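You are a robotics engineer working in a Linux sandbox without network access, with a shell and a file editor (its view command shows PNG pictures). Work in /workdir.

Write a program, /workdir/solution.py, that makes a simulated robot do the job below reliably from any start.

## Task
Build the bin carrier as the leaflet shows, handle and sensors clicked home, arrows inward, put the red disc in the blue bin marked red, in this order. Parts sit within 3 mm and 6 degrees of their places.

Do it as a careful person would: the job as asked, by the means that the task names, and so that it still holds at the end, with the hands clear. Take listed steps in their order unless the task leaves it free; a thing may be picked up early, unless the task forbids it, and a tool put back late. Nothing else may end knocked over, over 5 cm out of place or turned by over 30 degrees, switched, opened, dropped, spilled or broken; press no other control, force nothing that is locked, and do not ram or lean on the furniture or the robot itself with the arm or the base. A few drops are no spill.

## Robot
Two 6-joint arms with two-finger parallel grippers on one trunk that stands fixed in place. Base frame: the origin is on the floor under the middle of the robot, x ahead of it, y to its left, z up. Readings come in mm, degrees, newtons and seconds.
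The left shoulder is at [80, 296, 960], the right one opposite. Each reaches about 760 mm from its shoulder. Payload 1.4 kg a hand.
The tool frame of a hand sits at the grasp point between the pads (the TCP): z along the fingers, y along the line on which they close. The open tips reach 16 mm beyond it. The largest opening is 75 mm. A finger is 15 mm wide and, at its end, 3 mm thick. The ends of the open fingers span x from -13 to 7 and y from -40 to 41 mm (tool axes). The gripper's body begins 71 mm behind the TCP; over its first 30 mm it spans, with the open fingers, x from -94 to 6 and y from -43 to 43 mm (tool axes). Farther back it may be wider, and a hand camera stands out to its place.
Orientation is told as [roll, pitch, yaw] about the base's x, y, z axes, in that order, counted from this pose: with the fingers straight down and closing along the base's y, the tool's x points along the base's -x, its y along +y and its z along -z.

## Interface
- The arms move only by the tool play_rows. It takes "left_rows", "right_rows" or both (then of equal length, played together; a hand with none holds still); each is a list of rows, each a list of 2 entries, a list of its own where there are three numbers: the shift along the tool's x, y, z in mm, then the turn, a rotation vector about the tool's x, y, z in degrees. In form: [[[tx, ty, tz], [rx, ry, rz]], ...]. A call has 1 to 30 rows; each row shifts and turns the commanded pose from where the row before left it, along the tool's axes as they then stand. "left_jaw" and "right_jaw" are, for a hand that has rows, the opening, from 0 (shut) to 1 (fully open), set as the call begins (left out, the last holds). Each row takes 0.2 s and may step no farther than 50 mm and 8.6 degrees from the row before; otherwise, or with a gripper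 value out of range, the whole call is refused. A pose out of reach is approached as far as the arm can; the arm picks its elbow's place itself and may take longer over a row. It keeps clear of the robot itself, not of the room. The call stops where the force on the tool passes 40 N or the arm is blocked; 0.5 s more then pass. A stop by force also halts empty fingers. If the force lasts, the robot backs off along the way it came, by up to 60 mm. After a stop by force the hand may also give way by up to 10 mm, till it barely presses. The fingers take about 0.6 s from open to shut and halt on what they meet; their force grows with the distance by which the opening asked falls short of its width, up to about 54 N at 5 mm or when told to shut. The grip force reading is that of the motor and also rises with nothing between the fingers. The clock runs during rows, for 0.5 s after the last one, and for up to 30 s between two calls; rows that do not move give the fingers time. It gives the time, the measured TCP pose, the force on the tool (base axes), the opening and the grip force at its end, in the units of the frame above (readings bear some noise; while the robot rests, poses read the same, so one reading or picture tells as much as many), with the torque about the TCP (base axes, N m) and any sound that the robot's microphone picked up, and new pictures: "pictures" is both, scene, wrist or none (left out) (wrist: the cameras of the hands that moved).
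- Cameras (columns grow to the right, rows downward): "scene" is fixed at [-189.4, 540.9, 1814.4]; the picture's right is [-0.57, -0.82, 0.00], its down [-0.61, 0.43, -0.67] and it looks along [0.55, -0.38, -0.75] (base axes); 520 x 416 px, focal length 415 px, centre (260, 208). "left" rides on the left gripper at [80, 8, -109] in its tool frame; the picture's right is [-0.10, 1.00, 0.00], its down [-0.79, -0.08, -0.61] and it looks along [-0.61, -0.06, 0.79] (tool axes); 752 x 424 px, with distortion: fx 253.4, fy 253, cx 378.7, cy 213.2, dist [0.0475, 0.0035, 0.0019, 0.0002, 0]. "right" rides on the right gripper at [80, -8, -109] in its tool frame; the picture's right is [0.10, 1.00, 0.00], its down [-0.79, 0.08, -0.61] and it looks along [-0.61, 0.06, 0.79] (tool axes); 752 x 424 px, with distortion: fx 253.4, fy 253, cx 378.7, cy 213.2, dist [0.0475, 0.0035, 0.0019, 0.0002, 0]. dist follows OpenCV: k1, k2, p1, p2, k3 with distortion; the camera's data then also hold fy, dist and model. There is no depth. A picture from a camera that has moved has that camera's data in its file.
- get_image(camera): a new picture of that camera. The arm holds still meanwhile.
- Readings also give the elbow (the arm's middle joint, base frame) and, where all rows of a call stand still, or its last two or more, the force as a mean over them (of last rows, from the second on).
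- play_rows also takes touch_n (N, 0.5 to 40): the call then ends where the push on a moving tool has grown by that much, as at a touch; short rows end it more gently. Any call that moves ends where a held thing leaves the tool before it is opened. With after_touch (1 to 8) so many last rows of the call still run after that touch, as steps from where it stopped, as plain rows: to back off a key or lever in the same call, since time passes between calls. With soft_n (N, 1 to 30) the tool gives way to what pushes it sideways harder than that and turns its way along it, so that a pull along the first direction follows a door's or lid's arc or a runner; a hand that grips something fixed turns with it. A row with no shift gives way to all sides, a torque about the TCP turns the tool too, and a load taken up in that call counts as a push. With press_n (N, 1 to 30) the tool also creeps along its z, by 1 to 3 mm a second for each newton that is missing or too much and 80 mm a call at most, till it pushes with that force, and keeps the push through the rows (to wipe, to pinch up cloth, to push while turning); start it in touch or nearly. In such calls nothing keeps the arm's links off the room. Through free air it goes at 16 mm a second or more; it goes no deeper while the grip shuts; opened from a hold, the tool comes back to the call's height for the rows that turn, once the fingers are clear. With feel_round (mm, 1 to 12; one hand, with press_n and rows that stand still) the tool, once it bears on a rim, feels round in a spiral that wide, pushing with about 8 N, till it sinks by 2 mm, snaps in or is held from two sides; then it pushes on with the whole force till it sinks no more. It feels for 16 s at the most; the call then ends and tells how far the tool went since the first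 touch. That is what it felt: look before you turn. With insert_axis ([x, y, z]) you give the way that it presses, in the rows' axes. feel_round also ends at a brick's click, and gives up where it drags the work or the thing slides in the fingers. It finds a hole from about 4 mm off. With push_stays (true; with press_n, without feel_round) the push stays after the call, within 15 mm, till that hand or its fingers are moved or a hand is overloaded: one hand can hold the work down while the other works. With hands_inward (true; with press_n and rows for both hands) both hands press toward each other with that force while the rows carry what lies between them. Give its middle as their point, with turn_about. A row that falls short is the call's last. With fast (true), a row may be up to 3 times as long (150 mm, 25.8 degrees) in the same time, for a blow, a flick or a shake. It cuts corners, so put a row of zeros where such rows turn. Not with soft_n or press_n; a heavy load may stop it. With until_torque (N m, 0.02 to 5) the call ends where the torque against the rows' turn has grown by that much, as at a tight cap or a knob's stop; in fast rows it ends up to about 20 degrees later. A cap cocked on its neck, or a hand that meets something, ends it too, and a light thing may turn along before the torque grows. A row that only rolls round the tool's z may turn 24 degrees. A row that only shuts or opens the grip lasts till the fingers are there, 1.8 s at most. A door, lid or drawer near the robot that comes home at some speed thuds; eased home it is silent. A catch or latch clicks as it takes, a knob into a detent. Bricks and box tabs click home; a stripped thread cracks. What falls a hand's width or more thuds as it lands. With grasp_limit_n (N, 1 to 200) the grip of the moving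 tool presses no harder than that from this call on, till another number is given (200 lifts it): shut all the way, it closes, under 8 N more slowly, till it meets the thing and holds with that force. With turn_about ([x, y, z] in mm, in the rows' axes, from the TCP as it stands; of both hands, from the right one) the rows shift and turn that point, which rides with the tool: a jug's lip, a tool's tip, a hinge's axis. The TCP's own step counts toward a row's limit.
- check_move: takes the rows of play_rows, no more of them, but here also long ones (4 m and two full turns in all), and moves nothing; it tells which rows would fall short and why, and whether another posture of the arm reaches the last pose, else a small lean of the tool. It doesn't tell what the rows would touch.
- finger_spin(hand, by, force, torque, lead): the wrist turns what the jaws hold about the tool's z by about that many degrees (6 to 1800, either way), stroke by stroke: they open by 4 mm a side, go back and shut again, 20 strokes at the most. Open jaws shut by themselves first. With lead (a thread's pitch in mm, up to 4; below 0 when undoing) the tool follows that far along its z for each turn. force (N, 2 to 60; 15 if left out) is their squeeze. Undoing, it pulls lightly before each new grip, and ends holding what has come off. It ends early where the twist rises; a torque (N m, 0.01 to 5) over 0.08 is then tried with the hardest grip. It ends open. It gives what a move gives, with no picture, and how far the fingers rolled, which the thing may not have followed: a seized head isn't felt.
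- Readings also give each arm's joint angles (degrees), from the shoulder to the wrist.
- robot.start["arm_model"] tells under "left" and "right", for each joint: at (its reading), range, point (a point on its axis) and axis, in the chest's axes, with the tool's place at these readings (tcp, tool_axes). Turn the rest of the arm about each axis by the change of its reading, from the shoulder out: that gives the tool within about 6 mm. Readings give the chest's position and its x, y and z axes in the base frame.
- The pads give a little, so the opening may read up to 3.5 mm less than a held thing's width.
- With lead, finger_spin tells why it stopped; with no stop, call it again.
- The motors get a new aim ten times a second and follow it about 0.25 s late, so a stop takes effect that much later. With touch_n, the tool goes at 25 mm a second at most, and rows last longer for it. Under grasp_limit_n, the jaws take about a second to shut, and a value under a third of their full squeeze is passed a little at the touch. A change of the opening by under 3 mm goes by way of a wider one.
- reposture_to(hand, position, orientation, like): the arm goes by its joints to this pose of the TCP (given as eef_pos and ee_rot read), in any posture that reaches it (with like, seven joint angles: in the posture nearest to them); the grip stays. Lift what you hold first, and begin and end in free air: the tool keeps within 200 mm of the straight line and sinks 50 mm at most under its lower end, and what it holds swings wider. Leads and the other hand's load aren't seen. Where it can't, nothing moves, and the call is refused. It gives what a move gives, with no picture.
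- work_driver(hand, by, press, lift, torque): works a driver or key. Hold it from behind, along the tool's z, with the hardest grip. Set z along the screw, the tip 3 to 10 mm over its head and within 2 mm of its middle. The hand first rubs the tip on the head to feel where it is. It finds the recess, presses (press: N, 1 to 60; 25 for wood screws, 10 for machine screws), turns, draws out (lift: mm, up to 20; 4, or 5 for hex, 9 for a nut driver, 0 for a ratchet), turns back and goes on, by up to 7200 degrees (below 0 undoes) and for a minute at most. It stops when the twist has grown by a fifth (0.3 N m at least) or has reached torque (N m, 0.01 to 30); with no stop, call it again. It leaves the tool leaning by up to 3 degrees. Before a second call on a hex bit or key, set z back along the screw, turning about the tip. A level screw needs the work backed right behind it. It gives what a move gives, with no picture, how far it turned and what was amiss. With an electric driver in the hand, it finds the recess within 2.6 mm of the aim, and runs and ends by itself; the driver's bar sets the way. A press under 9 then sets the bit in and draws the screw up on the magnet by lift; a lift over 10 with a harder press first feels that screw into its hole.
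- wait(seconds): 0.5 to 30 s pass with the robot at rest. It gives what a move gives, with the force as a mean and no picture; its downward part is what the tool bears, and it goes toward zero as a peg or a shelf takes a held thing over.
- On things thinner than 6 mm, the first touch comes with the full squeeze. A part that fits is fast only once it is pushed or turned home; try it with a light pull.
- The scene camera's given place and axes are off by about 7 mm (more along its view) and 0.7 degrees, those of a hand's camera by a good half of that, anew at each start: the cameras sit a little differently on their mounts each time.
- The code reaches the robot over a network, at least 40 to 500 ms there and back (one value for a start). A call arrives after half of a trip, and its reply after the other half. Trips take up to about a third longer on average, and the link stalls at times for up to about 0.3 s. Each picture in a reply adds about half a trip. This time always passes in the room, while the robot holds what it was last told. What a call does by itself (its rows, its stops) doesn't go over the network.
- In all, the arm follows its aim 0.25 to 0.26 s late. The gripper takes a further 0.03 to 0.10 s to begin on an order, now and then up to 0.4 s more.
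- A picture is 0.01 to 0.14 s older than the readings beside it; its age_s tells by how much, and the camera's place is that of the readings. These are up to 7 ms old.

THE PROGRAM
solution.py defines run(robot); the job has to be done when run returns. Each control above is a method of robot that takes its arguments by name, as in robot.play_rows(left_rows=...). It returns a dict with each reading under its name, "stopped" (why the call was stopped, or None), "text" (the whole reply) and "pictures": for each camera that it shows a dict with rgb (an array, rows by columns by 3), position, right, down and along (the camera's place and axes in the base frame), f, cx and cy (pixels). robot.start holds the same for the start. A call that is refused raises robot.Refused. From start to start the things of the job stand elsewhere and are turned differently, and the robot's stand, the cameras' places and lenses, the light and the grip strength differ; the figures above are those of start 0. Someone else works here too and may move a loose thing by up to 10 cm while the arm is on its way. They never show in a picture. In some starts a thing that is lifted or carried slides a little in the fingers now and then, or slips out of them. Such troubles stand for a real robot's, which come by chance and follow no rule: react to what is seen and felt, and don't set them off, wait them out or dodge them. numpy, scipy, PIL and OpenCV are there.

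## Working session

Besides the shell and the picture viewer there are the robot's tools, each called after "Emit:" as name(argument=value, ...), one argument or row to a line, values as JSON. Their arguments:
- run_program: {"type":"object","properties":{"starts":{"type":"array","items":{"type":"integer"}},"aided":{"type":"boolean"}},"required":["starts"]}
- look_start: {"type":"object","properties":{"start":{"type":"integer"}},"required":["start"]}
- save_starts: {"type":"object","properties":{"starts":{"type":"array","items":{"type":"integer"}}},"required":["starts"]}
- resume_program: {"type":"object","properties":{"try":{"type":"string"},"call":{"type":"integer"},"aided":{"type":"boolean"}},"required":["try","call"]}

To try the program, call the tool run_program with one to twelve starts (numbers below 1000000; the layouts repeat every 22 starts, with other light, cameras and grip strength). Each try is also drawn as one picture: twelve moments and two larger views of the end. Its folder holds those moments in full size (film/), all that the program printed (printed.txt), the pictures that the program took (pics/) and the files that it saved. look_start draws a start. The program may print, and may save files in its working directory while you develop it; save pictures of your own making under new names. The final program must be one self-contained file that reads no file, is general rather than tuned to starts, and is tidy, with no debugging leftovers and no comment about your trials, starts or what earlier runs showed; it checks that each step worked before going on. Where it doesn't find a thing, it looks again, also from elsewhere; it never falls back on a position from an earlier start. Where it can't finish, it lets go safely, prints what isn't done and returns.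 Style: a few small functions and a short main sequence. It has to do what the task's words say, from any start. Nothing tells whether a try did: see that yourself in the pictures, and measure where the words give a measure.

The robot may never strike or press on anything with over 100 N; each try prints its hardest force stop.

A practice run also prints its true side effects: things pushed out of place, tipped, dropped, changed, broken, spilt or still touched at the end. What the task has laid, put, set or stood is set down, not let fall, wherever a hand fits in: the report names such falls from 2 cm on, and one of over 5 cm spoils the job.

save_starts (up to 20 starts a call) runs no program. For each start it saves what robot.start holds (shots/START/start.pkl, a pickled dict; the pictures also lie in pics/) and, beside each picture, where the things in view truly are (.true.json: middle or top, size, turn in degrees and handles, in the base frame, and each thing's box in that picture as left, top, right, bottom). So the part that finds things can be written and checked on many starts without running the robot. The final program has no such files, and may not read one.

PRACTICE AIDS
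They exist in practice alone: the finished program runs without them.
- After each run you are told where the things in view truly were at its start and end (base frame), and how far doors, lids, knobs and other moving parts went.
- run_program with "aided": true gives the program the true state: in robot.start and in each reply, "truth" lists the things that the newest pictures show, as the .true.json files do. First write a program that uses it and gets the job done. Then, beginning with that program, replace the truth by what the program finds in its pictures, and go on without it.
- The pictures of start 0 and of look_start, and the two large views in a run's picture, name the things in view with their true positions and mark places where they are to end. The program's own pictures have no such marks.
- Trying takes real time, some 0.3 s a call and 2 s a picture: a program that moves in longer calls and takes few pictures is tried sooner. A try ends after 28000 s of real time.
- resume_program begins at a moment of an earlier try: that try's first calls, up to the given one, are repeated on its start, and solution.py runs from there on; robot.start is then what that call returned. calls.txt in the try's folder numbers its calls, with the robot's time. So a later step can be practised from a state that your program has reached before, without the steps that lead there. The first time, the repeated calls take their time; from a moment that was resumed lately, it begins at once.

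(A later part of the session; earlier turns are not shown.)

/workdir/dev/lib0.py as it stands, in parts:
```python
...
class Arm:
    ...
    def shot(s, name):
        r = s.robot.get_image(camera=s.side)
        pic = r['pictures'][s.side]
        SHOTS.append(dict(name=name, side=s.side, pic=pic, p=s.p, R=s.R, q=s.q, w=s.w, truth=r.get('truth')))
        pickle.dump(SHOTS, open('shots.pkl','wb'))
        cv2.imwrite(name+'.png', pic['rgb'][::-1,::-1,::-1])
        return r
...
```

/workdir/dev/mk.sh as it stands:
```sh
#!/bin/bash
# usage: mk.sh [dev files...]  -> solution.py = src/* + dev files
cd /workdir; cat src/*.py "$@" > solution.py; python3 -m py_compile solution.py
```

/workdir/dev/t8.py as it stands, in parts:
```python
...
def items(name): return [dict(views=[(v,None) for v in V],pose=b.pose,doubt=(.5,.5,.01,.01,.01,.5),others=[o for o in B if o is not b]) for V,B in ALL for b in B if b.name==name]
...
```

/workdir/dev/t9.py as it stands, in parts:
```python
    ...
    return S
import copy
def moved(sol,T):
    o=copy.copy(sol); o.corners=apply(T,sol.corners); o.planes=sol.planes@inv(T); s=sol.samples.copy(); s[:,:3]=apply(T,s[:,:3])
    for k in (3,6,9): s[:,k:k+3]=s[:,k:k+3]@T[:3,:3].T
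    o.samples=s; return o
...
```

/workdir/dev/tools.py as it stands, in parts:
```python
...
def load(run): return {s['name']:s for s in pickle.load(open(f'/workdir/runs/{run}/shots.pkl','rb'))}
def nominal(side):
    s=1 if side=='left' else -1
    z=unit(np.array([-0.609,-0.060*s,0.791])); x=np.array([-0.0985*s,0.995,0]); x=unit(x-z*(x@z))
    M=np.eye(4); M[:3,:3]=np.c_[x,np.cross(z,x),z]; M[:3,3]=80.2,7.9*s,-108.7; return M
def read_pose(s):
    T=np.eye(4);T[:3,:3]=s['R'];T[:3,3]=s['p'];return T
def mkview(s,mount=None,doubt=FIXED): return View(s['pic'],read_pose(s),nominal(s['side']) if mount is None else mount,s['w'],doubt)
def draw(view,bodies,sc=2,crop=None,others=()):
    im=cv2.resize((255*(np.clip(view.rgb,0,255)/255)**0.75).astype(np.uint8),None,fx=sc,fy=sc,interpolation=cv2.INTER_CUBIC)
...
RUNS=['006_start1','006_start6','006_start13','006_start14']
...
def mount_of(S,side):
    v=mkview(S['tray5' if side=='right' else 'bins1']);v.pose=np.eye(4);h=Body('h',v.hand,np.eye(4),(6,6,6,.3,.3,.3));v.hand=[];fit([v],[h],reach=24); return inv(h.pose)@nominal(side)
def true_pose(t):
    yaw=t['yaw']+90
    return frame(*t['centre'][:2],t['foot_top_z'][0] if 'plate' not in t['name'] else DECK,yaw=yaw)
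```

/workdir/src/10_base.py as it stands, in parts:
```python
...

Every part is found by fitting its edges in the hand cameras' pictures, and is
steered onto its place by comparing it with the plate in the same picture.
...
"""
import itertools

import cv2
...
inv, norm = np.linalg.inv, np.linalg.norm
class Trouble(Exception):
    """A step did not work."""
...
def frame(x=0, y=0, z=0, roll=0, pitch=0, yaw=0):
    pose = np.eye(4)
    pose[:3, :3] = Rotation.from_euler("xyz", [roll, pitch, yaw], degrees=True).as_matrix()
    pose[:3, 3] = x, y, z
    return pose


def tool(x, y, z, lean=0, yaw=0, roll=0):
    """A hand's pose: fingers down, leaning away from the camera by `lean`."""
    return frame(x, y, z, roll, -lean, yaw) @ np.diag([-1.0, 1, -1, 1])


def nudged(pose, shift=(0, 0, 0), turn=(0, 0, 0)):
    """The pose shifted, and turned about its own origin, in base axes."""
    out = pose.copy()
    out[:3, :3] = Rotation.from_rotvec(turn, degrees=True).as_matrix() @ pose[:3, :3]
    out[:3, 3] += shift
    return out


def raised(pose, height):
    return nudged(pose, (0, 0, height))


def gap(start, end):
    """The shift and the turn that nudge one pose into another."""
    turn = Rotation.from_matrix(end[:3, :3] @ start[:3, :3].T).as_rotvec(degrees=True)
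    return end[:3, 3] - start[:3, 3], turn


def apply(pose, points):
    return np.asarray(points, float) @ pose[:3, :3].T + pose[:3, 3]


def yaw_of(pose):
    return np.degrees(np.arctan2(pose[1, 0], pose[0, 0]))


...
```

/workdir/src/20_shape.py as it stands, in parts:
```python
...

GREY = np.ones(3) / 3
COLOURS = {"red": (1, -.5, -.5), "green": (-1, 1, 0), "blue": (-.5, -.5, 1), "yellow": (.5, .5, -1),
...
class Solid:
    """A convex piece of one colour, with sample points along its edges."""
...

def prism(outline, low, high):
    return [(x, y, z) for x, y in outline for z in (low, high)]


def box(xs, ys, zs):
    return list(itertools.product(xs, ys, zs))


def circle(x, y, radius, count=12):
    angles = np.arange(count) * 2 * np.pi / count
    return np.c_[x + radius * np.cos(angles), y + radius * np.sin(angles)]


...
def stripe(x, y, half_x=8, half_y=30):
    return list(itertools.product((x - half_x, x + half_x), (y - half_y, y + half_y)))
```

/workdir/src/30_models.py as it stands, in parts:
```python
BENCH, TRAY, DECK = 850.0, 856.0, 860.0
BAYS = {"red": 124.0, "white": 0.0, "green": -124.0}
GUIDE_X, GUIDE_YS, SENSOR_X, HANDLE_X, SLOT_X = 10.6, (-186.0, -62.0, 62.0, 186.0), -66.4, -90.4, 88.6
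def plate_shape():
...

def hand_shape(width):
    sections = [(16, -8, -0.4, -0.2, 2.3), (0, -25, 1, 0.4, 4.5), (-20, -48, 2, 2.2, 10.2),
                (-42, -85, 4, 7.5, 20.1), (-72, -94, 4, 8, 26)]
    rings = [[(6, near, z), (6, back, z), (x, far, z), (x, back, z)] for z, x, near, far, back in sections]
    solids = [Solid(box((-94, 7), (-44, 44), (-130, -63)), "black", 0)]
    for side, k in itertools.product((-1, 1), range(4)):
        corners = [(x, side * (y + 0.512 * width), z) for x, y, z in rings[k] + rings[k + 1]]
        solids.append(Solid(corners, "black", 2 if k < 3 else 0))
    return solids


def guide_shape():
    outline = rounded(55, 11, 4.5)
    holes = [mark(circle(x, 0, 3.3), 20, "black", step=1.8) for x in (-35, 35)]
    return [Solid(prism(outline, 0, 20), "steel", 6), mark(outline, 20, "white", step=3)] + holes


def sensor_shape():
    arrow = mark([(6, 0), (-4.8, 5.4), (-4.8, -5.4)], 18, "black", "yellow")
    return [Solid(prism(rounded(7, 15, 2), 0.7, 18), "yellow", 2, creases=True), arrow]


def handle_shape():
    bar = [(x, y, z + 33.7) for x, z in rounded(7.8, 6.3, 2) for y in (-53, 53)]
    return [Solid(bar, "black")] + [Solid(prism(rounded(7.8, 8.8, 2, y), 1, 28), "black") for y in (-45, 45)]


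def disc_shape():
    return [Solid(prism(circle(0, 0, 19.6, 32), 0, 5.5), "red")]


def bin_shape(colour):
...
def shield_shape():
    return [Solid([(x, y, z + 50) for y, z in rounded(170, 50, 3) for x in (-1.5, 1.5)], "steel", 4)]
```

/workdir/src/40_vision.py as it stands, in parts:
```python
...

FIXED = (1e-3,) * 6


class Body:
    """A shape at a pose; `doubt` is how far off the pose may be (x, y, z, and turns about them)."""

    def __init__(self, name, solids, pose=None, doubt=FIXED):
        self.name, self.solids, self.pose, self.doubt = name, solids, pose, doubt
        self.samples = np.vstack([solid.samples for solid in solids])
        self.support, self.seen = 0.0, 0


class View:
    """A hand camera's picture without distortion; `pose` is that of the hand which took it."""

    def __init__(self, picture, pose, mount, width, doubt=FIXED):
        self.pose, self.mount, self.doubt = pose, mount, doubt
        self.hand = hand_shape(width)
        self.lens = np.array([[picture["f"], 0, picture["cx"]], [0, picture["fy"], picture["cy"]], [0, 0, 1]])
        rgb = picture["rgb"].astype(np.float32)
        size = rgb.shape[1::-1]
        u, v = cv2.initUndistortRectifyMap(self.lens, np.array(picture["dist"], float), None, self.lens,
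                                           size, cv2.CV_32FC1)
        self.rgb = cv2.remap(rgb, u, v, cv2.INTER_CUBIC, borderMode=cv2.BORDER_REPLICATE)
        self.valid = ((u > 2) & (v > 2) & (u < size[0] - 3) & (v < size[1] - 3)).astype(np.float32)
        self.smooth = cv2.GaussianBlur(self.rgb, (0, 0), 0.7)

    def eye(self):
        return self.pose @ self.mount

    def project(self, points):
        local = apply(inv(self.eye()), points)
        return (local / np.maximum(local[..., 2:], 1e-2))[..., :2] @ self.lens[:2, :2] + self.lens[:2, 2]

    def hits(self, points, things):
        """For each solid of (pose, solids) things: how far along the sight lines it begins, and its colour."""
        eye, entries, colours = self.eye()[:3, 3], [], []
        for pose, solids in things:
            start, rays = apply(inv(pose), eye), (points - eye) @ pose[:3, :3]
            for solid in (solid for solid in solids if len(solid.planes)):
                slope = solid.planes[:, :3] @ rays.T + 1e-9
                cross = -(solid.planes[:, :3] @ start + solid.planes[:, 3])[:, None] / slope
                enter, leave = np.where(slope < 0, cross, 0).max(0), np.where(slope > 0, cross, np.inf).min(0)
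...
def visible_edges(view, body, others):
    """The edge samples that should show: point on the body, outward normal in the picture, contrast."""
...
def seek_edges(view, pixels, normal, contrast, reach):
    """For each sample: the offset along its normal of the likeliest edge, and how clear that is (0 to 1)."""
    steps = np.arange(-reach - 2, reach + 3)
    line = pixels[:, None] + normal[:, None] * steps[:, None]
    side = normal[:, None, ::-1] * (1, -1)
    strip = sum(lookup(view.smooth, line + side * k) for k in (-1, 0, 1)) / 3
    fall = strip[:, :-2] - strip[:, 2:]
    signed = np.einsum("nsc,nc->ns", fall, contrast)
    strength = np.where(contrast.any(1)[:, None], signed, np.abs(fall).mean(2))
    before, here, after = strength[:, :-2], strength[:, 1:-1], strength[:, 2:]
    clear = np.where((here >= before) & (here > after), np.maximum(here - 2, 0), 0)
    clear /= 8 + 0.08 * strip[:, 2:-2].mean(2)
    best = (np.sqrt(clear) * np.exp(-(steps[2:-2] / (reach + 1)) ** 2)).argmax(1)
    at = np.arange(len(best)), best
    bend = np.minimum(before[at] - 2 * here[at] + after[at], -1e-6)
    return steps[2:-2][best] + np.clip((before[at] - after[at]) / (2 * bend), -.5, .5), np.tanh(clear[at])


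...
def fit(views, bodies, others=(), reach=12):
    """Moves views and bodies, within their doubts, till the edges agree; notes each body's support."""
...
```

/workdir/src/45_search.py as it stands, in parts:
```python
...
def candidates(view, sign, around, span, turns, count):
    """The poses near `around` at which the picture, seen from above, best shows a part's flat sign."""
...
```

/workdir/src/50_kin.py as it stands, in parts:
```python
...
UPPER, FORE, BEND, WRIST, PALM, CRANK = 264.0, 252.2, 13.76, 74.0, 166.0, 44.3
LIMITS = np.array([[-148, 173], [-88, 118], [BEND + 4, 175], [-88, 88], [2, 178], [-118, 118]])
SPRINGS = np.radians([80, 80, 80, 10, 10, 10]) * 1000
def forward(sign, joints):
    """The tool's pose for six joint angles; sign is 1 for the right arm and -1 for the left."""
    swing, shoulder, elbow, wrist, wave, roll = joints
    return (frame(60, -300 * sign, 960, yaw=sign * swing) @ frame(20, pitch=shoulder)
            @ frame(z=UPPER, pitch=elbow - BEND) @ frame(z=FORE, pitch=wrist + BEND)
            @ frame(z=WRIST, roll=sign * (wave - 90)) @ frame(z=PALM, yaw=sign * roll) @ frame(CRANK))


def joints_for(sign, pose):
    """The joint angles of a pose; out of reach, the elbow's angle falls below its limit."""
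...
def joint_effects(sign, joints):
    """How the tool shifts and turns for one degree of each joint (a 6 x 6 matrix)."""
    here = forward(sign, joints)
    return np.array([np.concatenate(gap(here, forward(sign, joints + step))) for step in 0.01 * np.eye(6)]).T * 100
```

```bash
cd /workdir && sed -e '/^sheet(ims/,$d' dev/t8.py | sed -e 's/^    print(run.*$/    pass/' > /tmp/t8.py && cat >> /tmp/t8.py <<'EOF'
D=[(ru,si,r,t) for ru,si,r,t,T in pickle.load(open('dev/cal.pkl','rb'))]
for run,(V,B) in zip(RUNS,ALL):
    S=load(run)
    D+=[(run,'right',read_pose(S[f'tray{n+1}']),v.pose) for n,v in enumerate(V)]
BS={c:bin_shape(c) for c in BAYS}
for run,n,p in pickle.load(open('dev/binV.pkl','rb')):
    S=load(run); v=mkview(S[n],mount_of(S,'left'),(5,5,5,2,2,2)); v.pose=p
    tr=sorted([t for t in S['bins1']['truth'] if t['name']=='carrier bin'],key=lambda t:-t['centre'][1])
    B=[Body('b',BS[c],true_pose(t)) for c,t in zip(BAYS,tr)]; fit([v],B); D.append((run,'left',read_pose(S[n]),v.pose))
pickle.dump(D,open('dev/cal2.pkl','wb'))
EOF
python3 /tmp/t8.py; cat > dev/t13.py <<'EOF'
exec(open('dev/tools.py').read())
np.set_printoptions(precision=2)
D=pickle.load(open('dev/cal2.pkl','rb'))
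G={}
for ru,si,r,t in D: G.setdefault((ru,si),[]).append((r,t))
W=np.array([1,1,1,5,5,5.])
def cols(sign,r,kind):
    q=joints_for(sign,r); J=joint_effects(sign,q); C=[];S=[]
    def add(c,s): C.extend(np.array(c).T); S.extend(np.broadcast_to(s,np.array(c).shape[1]))
    Z=np.zeros((3,3)); Rs=frame(yaw=sign*q[0])[:3,:3]
    if 'j' in kind: add(J,[1,1,1,3,3,3])
    if 'J' in kind: add(J,3)
    if 'b' in kind: add(np.r_[np.eye(3),Z],5)
    if 't' in kind: add(np.r_[r[:3,:3],Z],8)
    if 's' in kind: add(np.r_[Rs,Z],8)
    if 'w' in kind: add(np.r_[forward(sign,np.r_[q[:5],0])[:3,:3],Z],8)
    if 'r' in kind: add(np.r_[Z,r[:3,:3]],.5)
    return np.array(C).T,np.array(S)
for kind in ['j','J','jb','jt','js','jw','jwr','jwbr','jwtr']:
    RR=[];X=[]
    for (ru,si),L in G.items():
        sign=1 if si=='right' else -1
        A=[cols(sign,r,kind) for r,t in L]; S=A[0][1]; A=np.vstack([a*W[:,None] for a,_ in A]); y=np.concatenate([np.concatenate(gap(r,t))*W for r,t in L])
        x=np.linalg.solve(A.T@A+np.diag(S**-2.),A.T@y); RR.append((y-A@x).reshape(-1,6)/W); X.append(x)
    print(kind,np.vstack(RR).std(0),abs(np.vstack(RR)).max(0))
    if kind in('J','jw','jwtr'): print(np.array(X))
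EOF
python3 dev/t13.py
```

```text
j [2.83 3.79 1.83 0.33 0.23 0.17] [ 8.71 10.31  7.16  0.86  0.7   0.41]
J [2.79 3.82 1.84 0.33 0.23 0.17] [ 8.66 10.37  7.3   0.86  0.7   0.41]
[[-0.09  2.19 -2.85  3.13  0.79 -0.83]
 [-0.57  1.37 -1.4   1.53 -0.12  0.72]
 [ 1.2   1.79 -2.43  2.52  4.16  1.37]
 [-0.73  1.32 -1.22  1.62 -0.99 -0.35]
 [-0.77  1.07 -1.2   1.37 -1.57 -1.92]
 [-0.13  0.81 -0.82  1.1   0.5   1.31]
 [ 0.27 -3.1   4.54 -4.57 -0.39  1.62]
 [ 0.86 -2.69  3.87 -4.29  1.14 -0.61]]
jb [0.71 0.92 1.63 0.31 0.23 0.17] [2.36 2.87 5.02 0.8  0.66 0.4 ]
jt [2.41 3.11 1.68 0.32 0.23 0.17] [8.25 8.4  5.27 0.84 0.7  0.41]
js [2.4  3.92 1.28 0.32 0.23 0.17] [ 6.44 12.31  3.04  0.84  0.67  0.4 ]
jw [2.38 3.42 1.48 0.33 0.24 0.17] [6.22 9.64 3.7  0.91 0.74 0.41]
[[ -0.98  -0.31  -1.08   3.9    0.64  -1.7   -7.83   6.96  11.5 ]
 [ -1.04   0.22   0.14   1.14  -0.21   0.27  -4.03  -3.86   2.03]
 [ -0.07  -0.47  -0.87   3.25   3.95   0.12  -7.05  10.01  10.5 ]
 [ -1.03   0.59  -0.96   2.08  -1.04  -0.63  -2.03  -2.38   4.35]
 [ -1.45   0.11  -0.54   1.67  -1.68  -2.58  -3.01   5.28   4.33]
 [ -0.26   0.31  -0.66   1.44   0.47   1.19  -1.41  -1.02   3.13]
 [  0.1    1.64   0.51  -5.39  -0.42   1.46  15.81   1.18 -18.69]
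 [  1.25   0.91   0.67  -4.77   1.21  -0.23  12.17   3.31 -13.47]]
jwr [2.35 3.37 1.46 0.26 0.22 0.17] [6.12 9.58 3.81 0.79 0.96 0.41]
jwbr [0.74 0.76 1.28 0.25 0.22 0.17] [2.12 2.09 3.61 0.73 0.84 0.41]
jwtr [2.26 3.09 1.38 0.26 0.22 0.17] [8.36 8.73 3.88 0.76 0.92 0.4 ]
[[-0.96  0.91 -0.9   3.02  0.88 -1.64 -5.5   1.83  0.95 -2.61  5.46  0.95 -0.22 -0.66 -0.05]
 [-1.03  0.42  0.07  1.14 -0.32  0.27 -0.42 -0.91  0.44 -3.55 -2.68  0.44 -0.11 -0.17 -0.  ]
 [-0.13  0.45 -0.7   2.53  3.94  0.05 -3.81  2.42  1.57 -3.34  8.23  1.57  0.01 -0.46 -0.01]
 [-0.84  1.03 -1.1   2.05 -1.03 -0.42 -2.63  1.02  0.95  0.13 -1.44  0.95 -0.06 -0.34  0.01]
 [-1.61  0.6  -0.33  1.45 -1.47 -2.66 -2.55  0.71  0.05 -1.83  6.42  0.05 -0.27 -0.58 -0.08]
 [-0.17  0.64 -0.77  1.35  0.57  1.24 -1.93  0.46  0.61  0.38 -0.85  0.61  0.1  -0.19 -0.04]
 [ 0.11  0.57  0.18 -3.85 -0.55  1.43  5.51 -0.73 -4.61  8.17  1.6  -4.61  0.17 -0.15  0.04]
 [ 0.98  0.93  0.57 -4.59  1.13 -0.49  1.44 -2.14 -6.6  10.68  2.92 -6.6  -0.04 -0.14  0.02]]
```

```bash
cd /workdir && cat > dev/t14.py <<'EOF'
exec(open('dev/tools.py').read())
np.set_printoptions(precision=2)
D=pickle.load(open('dev/cal2.pkl','rb'))
G={}
for ru,si,r,t in D: G.setdefault((ru,si),[]).append((r,t))
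W=np.array([1,1,1,5,5,5.])
def feats(q):
    a=np.radians([q[1],q[1]+q[2]-BEND,q[1]+q[2]+q[3]]); return np.sin(a)
for name,terms in [('none',[]),('a',[(1,(1,1,0))]),('b',[(1,(1,0,0)),(1,(0,1,0)),(1,(0,0,1))]),('c',[(1,(1,0,0))]),('d',[(1,(1,0,0)),(1,(0,1,0)),(1,(0,0,1)),(2,(0,1,0)),(2,(0,0,1)),(3,(0,0,1))]),('e',[(1,(1,0,0)),(3,(0,0,1))])]:
    rows=[];Y=[];n=9*len(G)+len(terms)
    for g,((ru,si),L) in enumerate(G.items()):
        sign=1 if si=='right' else -1
        for r,t in L:
            q=joints_for(sign,r); J=joint_effects(sign,q); A=np.zeros((6,n)); A[:,9*g:9*g+6]=J; A[:3,9*g+6:9*g+9]=np.eye(3)
            for k,(j,w) in enumerate(terms): A[:,9*len(G)+k]=J[:,j]*(feats(q)@w)
            rows.append(A*W[:,None]);Y.append(np.concatenate(gap(r,t))*W)
    A=np.vstack(rows);y=np.concatenate(Y);S=np.r_[np.tile([1,1,1,3,3,3,15,15,15],len(G)),[9]*len(terms)]
    x=np.linalg.solve(A.T@A+np.diag(S**-2.),A.T@y); R=(y-A@x).reshape(-1,6)/W
    print(name,R.std(0),abs(R).max(0),x[9*len(G):])
    if name=='c':
        for g,((ru,si),L) in enumerate(G.items()):
            sign=1 if si=='right' else -1; e=x[9*g:9*g+9]
            st=pickle.load(open(f'shots/{ru[9:]}/start.pkl','rb')); r=frame(*st[si+'_eef_pos'],*st[si+'_ee_rot'])@tool(0,0,0)
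            print(e,(joint_effects(sign,joints_for(sign,r))@e[:6])[:3]+e[6:],r[:3,3])
EOF
python3 dev/t14.py
```

```text
none [0.71 0.91 1.63 0.31 0.23 0.17] [2.34 2.85 5.03 0.8  0.66 0.4 ] []
a [0.7  0.83 1.24 0.3  0.24 0.17] [2.22 2.56 3.61 0.79 0.64 0.41] [0.89]
b [0.7  0.82 1.27 0.3  0.25 0.17] [2.18 2.51 3.53 0.77 0.63 0.41] [ 1.05 -0.28  0.2 ]
c [0.7  0.82 1.25 0.3  0.25 0.17] [2.17 2.51 3.54 0.78 0.65 0.41] [0.99]
[ 0.1  -1.22  1.06  2.13  0.84 -0.66 12.67  2.14 -2.6 ] [ 2.91 10.46  2.03] [ 258.  -592.4  885.4]
[-0.68 -0.86  0.56  1.23 -0.14  0.62  4.57 -4.43 -2.95] [-2.71 -2.37 -0.42] [306.5 299.8 883.6]
[ 1.04 -1.02  0.72  1.66  4.14  1.19  9.05  4.44 -1.79] [-0.95  8.73  4.61] [ 256.4 -592.7  885.2]
[-0.17 -0.71  0.49  1.45 -0.85  0.22  7.81  1.97 -2.59] [-0.22  0.07 -0.27] [307.6 300.7 884.2]
[-0.61 -0.87  0.79  0.79 -1.53 -1.76  6.28  0.59 -0.77] [2.48 4.93 0.76] [ 256.2 -593.5  885.1]
[ 0.2  -0.91  0.43  1.06  0.58  1.64  5.86  0.69 -2.54] [0.08 0.21 0.45] [307.  300.1 884. ]
[ -0.01  -0.65  -0.1   -3.04  -0.45   1.36 -13.93  -2.04   0.64] [ -4.03 -11.15   3.08] [ 254.2 -594.7  885.2]
[  0.23  -1.15   0.42  -3.     0.97  -1.23 -10.57  -1.51  -1.33] [ 0.93  1.23 -0.62] [304.5 300.1 890. ]
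d [0.67 0.81 1.22 0.31 0.22 0.17] [1.67 2.43 3.43 0.74 0.67 0.41] [ 1.06 -0.44  0.24  1.3  -1.03  2.04]
e [0.66 0.83 1.24 0.3  0.23 0.17] [1.74 2.5  3.43 0.72 0.65 0.4 ] [1.1  1.21]
```

```bash
cd /workdir && python3 - <<'EOF'
s=open('src/10_base.py').read()
s=s.replace("import itertools\n","import copy\nimport functools\nimport itertools\n")
s=s.replace('''def apply(pose''','''def line(start, end, step):
    """Poses along the straight way to `end`, at most `step` mm and a fifth as many degrees apart."""
    shift, turn = gap(start, end)
    count = int(max(norm(shift), 5 * norm(turn)) / step) + 1
    return [nudged(start, shift * k / count, turn * k / count) for k in range(1, count + 1)]


def apply(pose''')
open('src/10_base.py','w').write(s)

s=open('src/40_vision.py').read()
i,j=s.index('FIXED = '),s.index('class View')
s=s[:i]+s[j:]
s=s.replace("def __init__(self, picture, pose, mount, width, doubt=FIXED):\n        self.pose, self.mount, self.doubt = pose, mount, doubt\n        self.hand = hand_shape(width)","def __init__(self, picture, pose, mount, hand):\n        self.pose, self.mount, self.hand, self.doubt = pose, mount, hand, FIXED")
s=s.replace("    line = pixels[:, None]","    track = pixels[:, None]").replace("line + side * k","track + side * k")
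open('src/40_vision.py','w').write(s)

s=open('src/20_shape.py').read()
s=s.replace('''def prism(''','''class Body:
    """A shape at a pose; `doubt` is how far off the pose may be (x, y, z, and turns about them)."""

    def __init__(self, name, solids):
        self.name, self.solids, self.pose, self.doubt = name, solids, None, FIXED
        self.samples = np.vstack([solid.samples for solid in solids])
        self.corners = np.vstack([solid.corners for solid in solids])
        points = np.vstack([self.corners, self.samples[:, :3]])
        self.points = points[np.unique(points // 6, axis=0, return_index=True)[1]]
        self.middle = (self.corners.min(0) + self.corners.max(0)) / 2
        self.radius = norm(self.corners - self.middle, axis=1).max()
        self.support, self.seen = 0.0, 0

    def at(self, pose, doubt=FIXED):
        twin = copy.copy(self)
        twin.pose, twin.doubt = pose, doubt
        return twin

    def centre(self):
        return apply(self.pose, self.middle)

    def bottom(self):
        return apply(self.pose, self.corners)[:, 2].min()


def clearance(movers, obstacles):
    """The least distance between two groups of bodies, told up to 30 mm."""
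    least = 30.0
    for pair in itertools.product(movers, obstacles):
        if norm(pair[0].centre() - pair[1].centre()) < pair[0].radius + pair[1].radius + least:
            for one, other in (pair, pair[::-1]):
                points = apply(inv(other.pose) @ one.pose, one.points)
                points = points[(np.abs(points - other.middle) < np.ptp(other.corners, axis=0) / 2 + 30).all(1)]
                for planes in (solid.planes for solid in other.solids if len(solid.planes) and len(points)):
                    least = min(least, (points @ planes[:, :3].T + planes[:, 3]).max(1).min())
    return least


def prism(''').replace('''GREY = np.ones''','''FIXED = (1e-3,) * 6
GREY = np.ones''')
open('src/20_shape.py','w').write(s)
s=open('dev/tools.py').read()
s=s.replace("def mkview(s,mount=None,doubt=FIXED): return View(s['pic'],read_pose(s),nominal(s['side']) if mount is None else mount,s['w'],doubt)",
"def mkview(s,mount=None,doubt=FIXED):\n    v=View(s['pic'],read_pose(s),nominal(s['side']) if mount is None else mount,hand_body(s['w']).solids); v.doubt=doubt; return v")
open('dev/tools.py','w').write(s)
s=open('src/30_models.py').read()
s=s.replace("def hand_shape(width):","@functools.lru_cache\ndef hand_body(width):").replace('''    solids = [Solid(box((-94, 7), (-44, 44), (-130, -63)), "black", 0)]''','''    solids = [Solid(box((-94, 7), (-44, 44), (-130, -63)), "black", 0),
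              Solid(box((81, 110), (-30, 30), (-135, -110)) + box([100], (-30, 30), [-96]), "black", 0)]''').replace('''2 if k < 3 else 0))
    return solids''','''2 if k < 3 else 0))
    return Body("hand", solids)''')
open('src/30_models.py','w').write(s)
EOF
python3 - <<'EOF'
import cv2,numpy as np
ims=[cv2.imread(f'/workdir/runs/006_start6/{n}.png')[100:,150:600] for n in ['hand1','hand2']]
cv2.imwrite('/workdir/pics/a.png',(255*(np.hstack(ims)/255)**.6).astype(np.uint8))
EOF
```

```text
(no output)
```

View /workdir/pics/a.png

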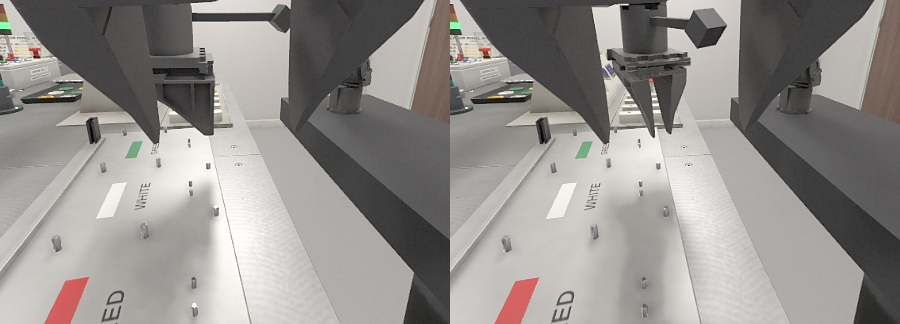

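```bash
cd /workdir && python3 - <<'EOF'
s=open('src/30_models.py').read()
s=s.replace('''    solids = [Solid(box((-94, 7), (-44, 44), (-130, -63)), "black", 0),
              Solid(box((81, 110), (-30, 30), (-135, -110)) + box([100], (-30, 30), [-96]), "black", 0)]''','''    camera, palm = box((60, 118), (-30, 30), (-150, -95)), box((-94, 7), (-44, 44), (-130, -63))
    solids = [Solid(camera, "black", 0), Solid(palm, "black", 0)]''')
open('src/30_models.py','w').write(s)
EOF
cat > src/35_parts.py <<'EOF'
class Part(Body):
    """A thing of the job.

    sign: its colour, height and flat patches as seen from above.
    grips: (the hand's pose on the part, the part's width there, the opening on the way), the best first.
    twins: the turns about its upright that leave it the same.
    """

    def __init__(self, name, solids, sign, grips=(), twins=(0,), level=TRAY):
        super().__init__(name, solids)
        self.sign, self.grips, self.twins, self.level = sign, grips, twins, level
        self.seat = None


PLATE = Part("plate", plate_shape(), ("green", 0, [(stripe(18.6, -124), 1), (stripe(18.6, 124), -1)]), level=DECK)
GUIDE = Part("guide", guide_shape(),
             ("white", 20, [(stripe(0, 0, 55, 11), 1), (circle(35, 0, 3.5), -2), (circle(-35, 0, 3.5), -2)]),
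             [(frame(yaw=turn) @ tool(-7, 0, 21, lean), 22, 38) for lean in (15, 25) for turn in (0, 180)], (0, 180))
SENSOR = Part("sensor", sensor_shape(), ("yellow", 12, [(stripe(0, 0, 10, 16), 1)]),
              [(tool(-5, 0, 21, lean), 30, 44) for lean in (10, 20, 28)])
HANDLE = Part("handle", handle_shape(), ("black", 34, [(stripe(0, 0, 10, 54), 1)]),
              [(frame(yaw=turn) @ tool(-8, 0, 37, lean), 16, 34) for lean in (20, 10, 30) for turn in (90, -90)], (0, 180))
DISC = Part("disc", disc_shape(), ("red", 4, [(circle(0, 0, 20), 1)]), level=888)
BINS = {colour: Part(colour + " bin", bin_shape(colour), (colour, 51, [(stripe(56, 0), 1)])) for colour in BAYS}
SHIELD = Part("shield", shield_shape(), None)


EOF
sed -i 's/    return list(itertools.product((x - half_x, x + half_x), (y - half_y, y + half_y)))/    return np.array(list(itertools.product((x - half_x, x + half_x), (y - half_y, y + half_y))))/' src/20_shape.py
cat > src/60_arm.py <<'EOF'
# ---------------------------------------------------------------- arms

STILL = [[0, 0, 0], [0, 0, 0]]


class Arm:
    """One arm. `read` and `aim` are poses as the motors know them; `pose` is where the hand truly is."""

    def __init__(self, robot, side):
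        self.robot, self.side, self.sign = robot, side, 1 if side == "right" else -1
        self.errors, self.local = np.zeros(9), np.zeros((2, 3))
        self.held, self.grip = None, None
        self.note(robot.start)
        self.aim = self.read
        self.mount = self.find_mount(robot.start["pictures"][side])

    def note(self, reply):
        self.read = frame(*reply[self.side + "_eef_pos"], *reply[self.side + "_ee_rot"]) @ tool(0, 0, 0)
        self.width = reply[self.side + "_gripper_width"]
        if self.held:
            self.held.pose = self.pose @ inv(self.grip)

    def find_mount(self, picture):
        """Where the camera truly sits on the hand, from how it sees the fingers."""
        told = np.eye(4)
        told[:3] = np.transpose([picture[key] for key in ("right", "down", "along", "position")])
        told[:3, :3] = Rotation.from_matrix(told[:3, :3]).as_matrix()
        view = View(picture, np.eye(4), inv(self.read) @ told, [])
        hand = hand_body(self.width).at(np.eye(4), (6, 6, 6, .3, .3, .3))
        hand.solids = hand.solids[1:]
        fit([view], [hand], reach=24)
        return inv(hand.pose) @ view.mount

    def corrected(self, read, errors):
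        """The true pose for a reading, given six offsets of the joints and a shift."""
        return nudged(forward(self.sign, joints_for(self.sign, read) + errors[:6]), errors[6:])

    @property
    def pose(self):
        return nudged(self.corrected(self.read, self.errors), *self.local)

    def joints(self, pose):
        """The motors' angles that truly bring the hand to a pose."""
        return joints_for(self.sign, nudged(pose, -self.errors[6:] - self.local[0], -self.local[1])) - self.errors[:6]

    def margin(self, pose):
        """By how many degrees the joints stay within their limits at a pose."""
        return ((self.joints(pose)[:, None] - LIMITS) * (1, -1)).min()

    def bodies(self, pose):
        """The hand, and what it holds, at a pose."""
        return [hand_body(round(self.width)).at(pose)] + ([self.held.at(pose @ inv(self.grip))] if self.held else [])

    def aim_for(self, pose, push=(0, 0, 0)):
        """The aim that keeps the springy arm at a pose while it pushes with a force."""
        joints = self.joints(pose)
        joints += np.degrees(joint_effects(self.sign, joints)[:3].T @ push) / SPRINGS
        return forward(self.sign, np.clip(joints, *LIMITS.T))

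    def rows_through(self, aims, step):
        rows = []
        for aim in aims:
            for pose in line(self.aim, aim, step):
                rows.append([(self.aim[:3, :3].T @ change).tolist() for change in gap(self.aim, pose)])
                self.aim = pose
        return rows

    def play(self, aims, step=30, **options):
        """Moves through aims; tells what was heard and said."""
        rows, text = self.rows_through(aims, step), ""
        for first in range(0, len(rows), 30):
            reply = self.robot.play_rows(**{self.side + "_rows": rows[first:first + 30]}, **options)
            self.note(reply)
            text += reply["text"]
        return text

    def move(self, pose, step=30, push=(0, 0, 0)):
        return self.play([self.aim_for(pose, push)], step)

    def settle(self, pose, within=1.5, tries=4):
        """Moves to a pose, and makes up for the joints' friction."""
        aim = pose
        for _ in range(tries):
            self.move(aim, 15)
            shift, turn = gap(self.pose, pose)
            if norm(shift * (1, 1, 0.6)) < within:
                break
            aim = nudged(aim, 0.7 * shift, 0.7 * turn)
        return aim

    def jaw(self, width, **options):
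        self.play([self.aim] * 2, **{self.side + "_jaw": width / 75}, **options)

    def view(self):
        picture = self.robot.get_image(camera=self.side)["pictures"][self.side]
        return View(picture, self.corrected(self.read, self.errors), self.mount, hand_body(self.width).solids[1:])


EOF
sed -i 's/^LIMITS = .*/LIMITS = np.array([[-147, 172], [-87, 117], [BEND + 8, 174], [-87.5, 87.5], [3, 177], [-117, 117]])/' src/50_kin.py
cat > src/70_bench.py <<'EOF'
# ---------------------------------------------------------------- looking

RESTING, LOOSE, HELD = (2, 2, .3, .05, .05, 1.5), (8, 8, 2, .5, .5, 6), (1.5, 1.5, 1.5, 3, 3, 3)


def is_sure(body):
    return body.support > 0.55 and body.seen > 25


class Bench:
    """The two arms, and all things found so far."""

    def __init__(self, robot):
        self.robot, self.parts = robot, []
        self.arms = self.right, self.left = Arm(robot, "right"), Arm(robot, "left")

    def resting(self):
        return [part for part in self.parts if all(part is not arm.held for arm in self.arms)]

    def look(self, arm):
        """Takes a picture, and brings the hand's pose, the things in view and the grip up to date."""
        view = arm.view()
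        told, held = view.pose, [arm.held] if arm.held else []
        parts, view.doubt = self.resting(), (3, 3, 3, 1, 1, 1)
        for reach in (18, 6):
            trials = [part.at(part.pose, RESTING) for part in parts]
            fit([view], trials, [part for part in self.parts if part not in parts], reach)
            for part, trial in zip(parts, trials):
                part.seen, part.support = trial.seen, trial.support
                if is_sure(part) and reach == 6:
                    part.pose = trial.pose
            parts = list(filter(is_sure, parts))
        if parts:
            arm.local = np.array(gap(told, view.pose))
        view.pose, view.doubt = arm.pose, FIXED
        for part in held:
            part.pose, part.doubt = view.pose @ inv(arm.grip), HELD
            fit([view], [part], self.resting())
            if is_sure(part):
                arm.grip = inv(part.pose) @ view.pose
        return view

    def spot(self, view, kind, around, span):
        """The things of a kind that a picture shows near a pose and that aren't known yet, the clearest first."""
        found = []
        turns = range(-90, 90, 6) if kind.radius < 70 else range(-15, 16, 3)
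        for pose in candidates(view, kind.sign, around, span, turns, 8):
            for turn in (0, 180)[:3 - len(kind.twins)]:
                trial = kind.at(pose @ frame(yaw=turn), LOOSE)
                for reach in (18, 8):
                    fit([view], [trial], self.parts, reach)
                found += [trial] * bool(is_sure(trial))
        new = []
        for part in sorted(found, key=lambda part: -part.seen * part.support):
            if clearance([part], self.parts + new) > -3 and all(norm(part.centre() - other.centre()) > 10 for other in self.parts + new):
                new.append(part)
        return new

    def route(self, arm, goal, height):
        """Joint angles up to a height, across, and down to a pose, and the least clearance on the way across."""
        ends = []
        for pose in (arm.pose, goal):
            way = [pose] + line(pose, raised(pose, max(height - pose[2, 3], 0)), 25)
            ends.append([np.clip(arm.joints(pose), *LIMITS.T) for pose in way])
        up, down = ends
        across = np.linspace(up[-1], down[-1], int(np.abs(up[-1] - down[-1]).max() / 3) + 2)
        other = self.arms[arm is self.right]
        obstacles = self.resting() + other.bodies(other.pose)
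        poses = [arm.corrected(forward(arm.sign, joints), arm.errors) for joints in across]
        return up[1:-1] + list(across) + down[-2::-1], min(clearance(arm.bodies(pose), obstacles) for pose in poses)

    def travel(self, arm, goal):
        """Takes the hand to a pose by the lowest way that is clear."""
        best = None, -np.inf
        for height in np.arange(min(arm.pose[2, 3], goal[2, 3]), 1150, 12):
            best = max(best, self.route(arm, goal, height), key=lambda route: route[1])
            if best[1] > 14:
                break
        arm.play([forward(arm.sign, joints) for joints in best[0]], 40)

    def park(self, arm):
        self.travel(arm, tool(270, -330 * arm.sign, 1000, 10))

    def calibrate(self):
        """Finds the plate, and from it how far each arm truly is from its readings."""
        sights = []
        for arm in self.arms:
            for x, y, z, lean, yaw in [(420, 150, 975, 10, 0), (400, 40, 960, 12, 0), (400, 110, 950, 8, -35)]:
                arm.move(tool(x, -arm.sign * y, z, lean, -arm.sign * yaw))
                view = arm.view()
                trials = [PLATE.at(pose, (10, 10, 10, 4, 4, 4))
                          for pose in candidates(view, PLATE.sign, frame(495, -10, DECK), 100, range(-16, 17, 2), 3)]
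                for trial, reach in itertools.product(trials, (24, 12)):
                    fit([view], [trial], reach=reach)
                plate = max(filter(is_sure, trials), key=lambda trial: trial.seen, default=None)
                if plate:
                    sights.append((arm, arm.read, inv(plate.pose) @ view.pose))
            arm.move(tool(270, -200 * arm.sign, 1000, 10))
            self.park(arm)

        def misfit(values):
            plate, errors = frame(*values[:2], DECK, yaw=values[2]), dict(zip(self.arms, values[3:].reshape(2, 9)))
            gaps = [np.concatenate(gap(arm.corrected(read, errors[arm]), plate @ hand)) / (1, 1, 1, .2, .2, .2)
                    for arm, read, hand in sights]
            return np.concatenate(gaps + [error / (.5, .5, .5, 3, 3, 3, 8, 8, 8) for error in errors.values()])

        values = least_squares(misfit, np.r_[500, np.zeros(20)]).x
        self.right.errors, self.left.errors = values[3:].reshape(2, 9)
        self.plate = PLATE.at(frame(*values[:2], DECK, yaw=values[2]))
        self.parts.append(self.plate)

    def survey(self, arm, kinds, around, viewpoints):
        """Finds a thing for each of the listed kinds."""
        missing = list(kinds)
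        for viewpoint in viewpoints:
            self.travel(arm, viewpoint)
            view = self.look(arm)
            for kind in dict.fromkeys(missing):
                for part in self.spot(view, kind, frame(*around, kind.level), 240)[:missing.count(kind)]:
                    part.pose = frame(*part.pose[:2, 3], kind.level, yaw=yaw_of(part.pose))
                    self.parts.append(part)
                    missing.remove(kind)
            if not missing:
                return
        raise Trouble("not found: " + ", ".join(kind.name for kind in missing))

    def all(self, kind):
        return [part for part in self.parts if part.name == kind.name]


EOF
cat > src/80_work.py <<'EOF'
def slide_plate(bench, grips, goal):
    """Drags the plate to a pose with the hands that hold it at `grips`."""
    plate, force = bench.plate, 5.0
    for _ in range(60):
        spots = np.array([[grips[arm][:2, 3], arm.pose[:2, 3]] for arm in grips])
        (a, b), middle = spots[1] - spots[0], spots.mean(0)
        yaw = np.degrees(np.arctan2(b[1], b[0]) - np.arctan2(a[1], a[0]))
        before, plate.pose = plate.pose, frame(*middle[1], DECK, yaw=yaw) @ frame(*-middle[0])
        ways = {arm: gap(plate.pose @ grip, goal @ grip)[0] for arm, grip in grips.items()}
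        longest = max(map(norm, ways.values()))
        log('slide', force, plate.pose, [gap(plate.pose @ grips[arm], arm.pose) for arm in grips], [arm.width for arm in grips])
        if longest < 6:
            return
        force = np.clip(force + 0.12 * (10 - norm(gap(before, plate.pose)[0])), 3, 14)
        ahead = line(plate.pose, goal, 20)[0]
        rows = {arm.side + "_rows": arm.rows_through([arm.aim_for(ahead @ grip, force * ways[arm] / longest)], 12)
                for arm, grip in grips.items()}
        count = max(map(len, rows.values()))
        reply = bench.robot.play_rows(**{key: some + [STILL] * (count - len(some)) for key, some in rows.items()})
        for arm in grips:
            arm.note(reply)


def draw_plate(bench):
    plate = bench.plate
    grips = {arm: tool(GUIDE_X - 39, -186 * arm.sign, 20, 18) for arm in bench.arms}
    for arm, grip in grips.items():
        arm.jaw(24)
        bench.travel(arm, raised(plate.pose @ grip, 25))
        bench.look(arm)
        arm.settle(plate.pose @ grip)
        arm.jaw(0)
    slide_plate(bench, grips, frame(395, plate.pose[1, 3], DECK))
    for arm in grips:
        arm.move(arm.pose)
        arm.jaw(24)
        arm.move(raised(arm.pose, 50))
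        bench.look(arm)
        bench.park(arm)


def pick(bench, arm, part, grip, width, opening):
    arm.jaw(opening)
    bench.travel(arm, raised(part.pose @ grip, 30))
    bench.look(arm)
    arm.settle(part.pose @ grip)
    arm.jaw(0)
    bench.look(arm)
    arm.held, arm.grip = part, inv(part.pose) @ arm.pose
    log('grip', arm.width, gap(grip, arm.grip))
    arm.move(raised(arm.pose, 20))


def seat(bench, arm, place, pins, opening):
    part, plate = arm.held, bench.plate
    hand = lambda height: raised(plate.pose @ place, height) @ arm.grip
    where = lambda: gap(plate.pose @ place, part.pose)
    bench.travel(arm, hand(pins + 12))
    for attempt in range(4):
        arm.move(hand(pins + 5), 15)
        bench.look(arm)
        log('over', where(), part.support, part.seen)
        aim = arm.settle(hand(pins + 2), 0.8, 8)
        log('settled', where())
        arm.move(raised(aim, -7), 4)
        log('lowered', where())
        if where()[0][2] > pins - 2.5:
            turns = np.arange(1, 25)
            arm.play([arm.aim_for(nudged(aim, (r * np.cos(a), r * np.sin(a), -5)), (0, 0, -2)) for r, a in zip(1 + turns / 6, turns * np.pi / 4)])
            log('rubbed', where())
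        if where()[0][2] < pins - 2.5:
            break
    for force in (3, 8, 15, 25):
        text = arm.move(hand(0), 10, (0, 0, -force))
        log('press', force, where(), [t for t in text.split('\n') if 'sound' in t or 'click' in t])
    arm.move(arm.pose)
    arm.jaw(opening)
    arm.held = None
    arm.move(raised(arm.pose, 30))
    part.pose = plate.pose @ place
    bench.look(arm)
    log('done', where(), part.support)


EOF
cat > dev/log.py <<'EOF'
import pickle, time
np.set_printoptions(precision=1, suppress=True, linewidth=250)
_LOG=open('log.txt','w'); _N=[0]
def _f(a):
    if isinstance(a,np.ndarray) and a.shape==(4,4):
        R=a[:3,:3] if a[2,2]>-.2 else a[:3,:3]@np.diag([-1,1,-1])
        return '<'+' '.join('%.1f'%v for v in np.r_[a[:3,3],Rotation.from_matrix(R).as_euler('xyz',degrees=True)])+'>'
    if isinstance(a,np.ndarray) and a.ndim==0: return _f(float(a))
    if isinstance(a,(list,tuple,np.ndarray)): return '['+' '.join(map(_f,a))+']'
    if isinstance(a,(float,np.floating)): return '%.2f'%a if abs(a)<1 and 0 else '%.1f'%a
    return str(a)
def log(*a): print(_N[0],*map(_f,a),file=_LOG,flush=True)
def _draw(view,bodies):
    im=(255*(np.clip(view.rgb,0,255)/255)**0.75).astype(np.uint8)
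    for b in bodies:
        spot,n,c=visible_edges(view,b,list(bodies))
        if not len(spot): continue
        px=view.project(apply(b.pose,spot)); off,cl=seek_edges(view,px,n,c,2)
        for p,o,k in zip(px,off,cl):
            cv2.circle(im,tuple(np.round(p*16).astype(int)),4,(0,255,0) if abs(o)<1.2 and k>.25 else (255,0,255),-1,cv2.LINE_AA,4)
    return im[::-1,::-1,::-1]
class Spy:
    def __init__(s,robot): s.r=robot; s.start=robot.start; s.Refused=robot.Refused; s.truth=None
    def __getattr__(s,name):
        def call(**k):
            _N[0]+=1
            r=getattr(s.r,name)(**k)
            if name=='get_image': s.pic=r['pictures'][k['camera']]; s.truth=r.get('truth')
            odd=[t for t in r['text'].split('\n') if not t.startswith(('time_s','left','right','chest')) and t.strip()] if name!='get_image' else []
            if odd or r.get('stopped'): log('!!',name,r.get('stopped'),str(odd)[:400])
            s.last=r
            return r
        return call
_look=Bench.look
def _spylook(self,arm,*a,**k):
    before=[(p.name,p.pose) for p in self.parts]; held=self.parts.index(arm.held) if arm.held in self.parts else None; told=arm.corrected(arm.read,arm.errors); grip=arm.grip
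    v=_look(self,arm,*a,**k)
    log('  look',arm.side,arm.pose,'local',arm.local.ravel(),' '.join('%s:%.2f/%d'%(p.name[:2] if 'bin' not in p.name else p.name[0].upper(),p.support,p.seen) for p in self.parts if p.seen>8))
    cv2.imwrite('v%03d.jpg'%_N[0],_draw(v,self.parts),[1,88])
    pickle.dump(dict(pic=self.robot.pic,told=told,pose=v.pose,mount=arm.mount,w=arm.width,before=before,after=[(p.name,p.pose) for p in self.parts],held=held,grip=grip,truth=self.robot.truth,side=arm.side),open('v%03d.pkl'%_N[0],'wb'))
    return v
Bench.look=_spylook
EOF
cat > dev/e8.py <<'EOF'
def run(robot):
    bench=Bench(Spy(robot)); R=bench.right
    for a in bench.arms: a.move(tool(a.pose[0,3]-25,a.pose[1,3],1000,8)); a.jaw(0)
    bench.calibrate(); log(bench.plate.pose,R.errors,bench.left.errors)
    bench.survey(R,[GUIDE]*4+[SENSOR]*3+[DISC,HANDLE],(400,-450),[tool(430,-400,990,10),tool(430,-550,985,10),tool(380,-480,985,10)])
    for p in bench.parts: log(p.name,p.pose)
    draw_plate(bench)
    for g,y in zip(sorted(bench.all(GUIDE),key=lambda p:-p.pose[1,3]),GUIDE_YS[2::-1]):
        if g.pose[0,0]<0: g.pose=g.pose@frame(yaw=180)
        pick(bench,R,g,*g.grips[2 if y>0 else 0]); seat(bench,R,frame(GUIDE_X,y),12,38)
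    for g,y in zip(sorted(bench.all(SENSOR),key=lambda p:p.pose[0,3]),BAYS.values()):
        pick(bench,R,g,*g.grips[1 if y>0 else 0]); seat(bench,R,frame(SENSOR_X,y),6,44)
    g=bench.all(HANDLE)[0]
    if g.pose[1,0]>0: g.pose=g.pose@frame(yaw=180)
    pick(bench,R,g,*g.grips[0]); seat(bench,R,frame(HANDLE_X,0),9,30)
    bench.park(R)
EOF
dev/mk.sh dev/log.py dev/e8.py
```

```text
(no output)
```

Emit:
run_program(
  starts=[1],
  aided=true,
)

```text
start 1: the program ran to its end; ended at 560 s after 362 calls; force stops 1, the hardest at 40 N; side effects: none; picture: runs/009_start1/film.png
truly, at the start (base frame, mm): carrier plate middle [531.0, -15.0, 876.0], turned -86.0 degrees; bin guide middle [411.0, -286.0, 866.0], turned -95.0 degrees; bin guide middle [407.0, -338.0, 866.0], turned -95.0 degrees; bin guide middle [403.0, -390.0, 866.0], turned -95.0 degrees; bin guide middle [399.0, -442.0, 866.0], turned -95.0 degrees; splash shield middle [569.0, 417.0, 906.0], turned -92.0 degrees; carrier bin middle [456.0, 558.0, 895.0], turned -92.0 degrees; carrier bin middle [451.0, 421.0, 895.0], turned -92.0 degrees; carrier bin middle [447.0, 284.0, 895.0], turned -92.0 degrees; bin sensor middle [348.0, -495.0, 865.0], turned -95.0 degrees; bin sensor middle [394.0, -499.0, 865.0], turned -95.0 degrees; bin sensor middle [440.0, -502.0, 865.0], turned -95.0 degrees; pull handle middle [385.0, -618.0, 876.0], turned -5.0 degrees; red disc middle [389.0, -563.0, 890.0], turned 85.0 degrees; blue bin marked red top [464.0, 558.0, 859.0], turned -92.0 degrees; guide parts tray middle [398.0, -451.0, 869.0], turned -95.0 degrees
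truly, at the end (base frame, mm): carrier plate middle [473.0, -20.0, 876.0], turned -103.0 degrees; bin guide middle [429.0, 45.0, 878.0], turned -89.0 degrees; bin guide middle [452.0, -54.0, 873.0], turned -115.0 degrees; bin guide middle [445.0, -196.0, 879.0], turned -91.0 degrees; bin guide middle [399.0, -442.0, 866.0], turned -95.0 degrees; splash shield middle [535.0, 398.0, 906.0], turned -100.0 degrees; carrier bin middle [443.0, 551.0, 895.0], turned -99.0 degrees; carrier bin middle [421.0, 416.0, 895.0], turned -99.0 degrees; carrier bin middle [353.0, 265.0, 909.0], turned -118.0 degrees; bin sensor middle [368.0, 109.0, 859.0], turned -89.0 degrees; bin sensor middle [356.0, -17.0, 859.0], turned -90.0 degrees; bin sensor middle [361.0, -141.0, 871.0], turned -91.0 degrees; pull handle middle [345.0, -25.0, 870.0], turned 88.0 degrees; red disc middle [389.0, -563.0, 890.0], turned 85.0 degrees; blue bin marked red top [450.0, 550.0, 859.0], turned -99.0 degrees; guide parts tray middle [398.0, -451.0, 869.0], turned -95.0 degrees
```

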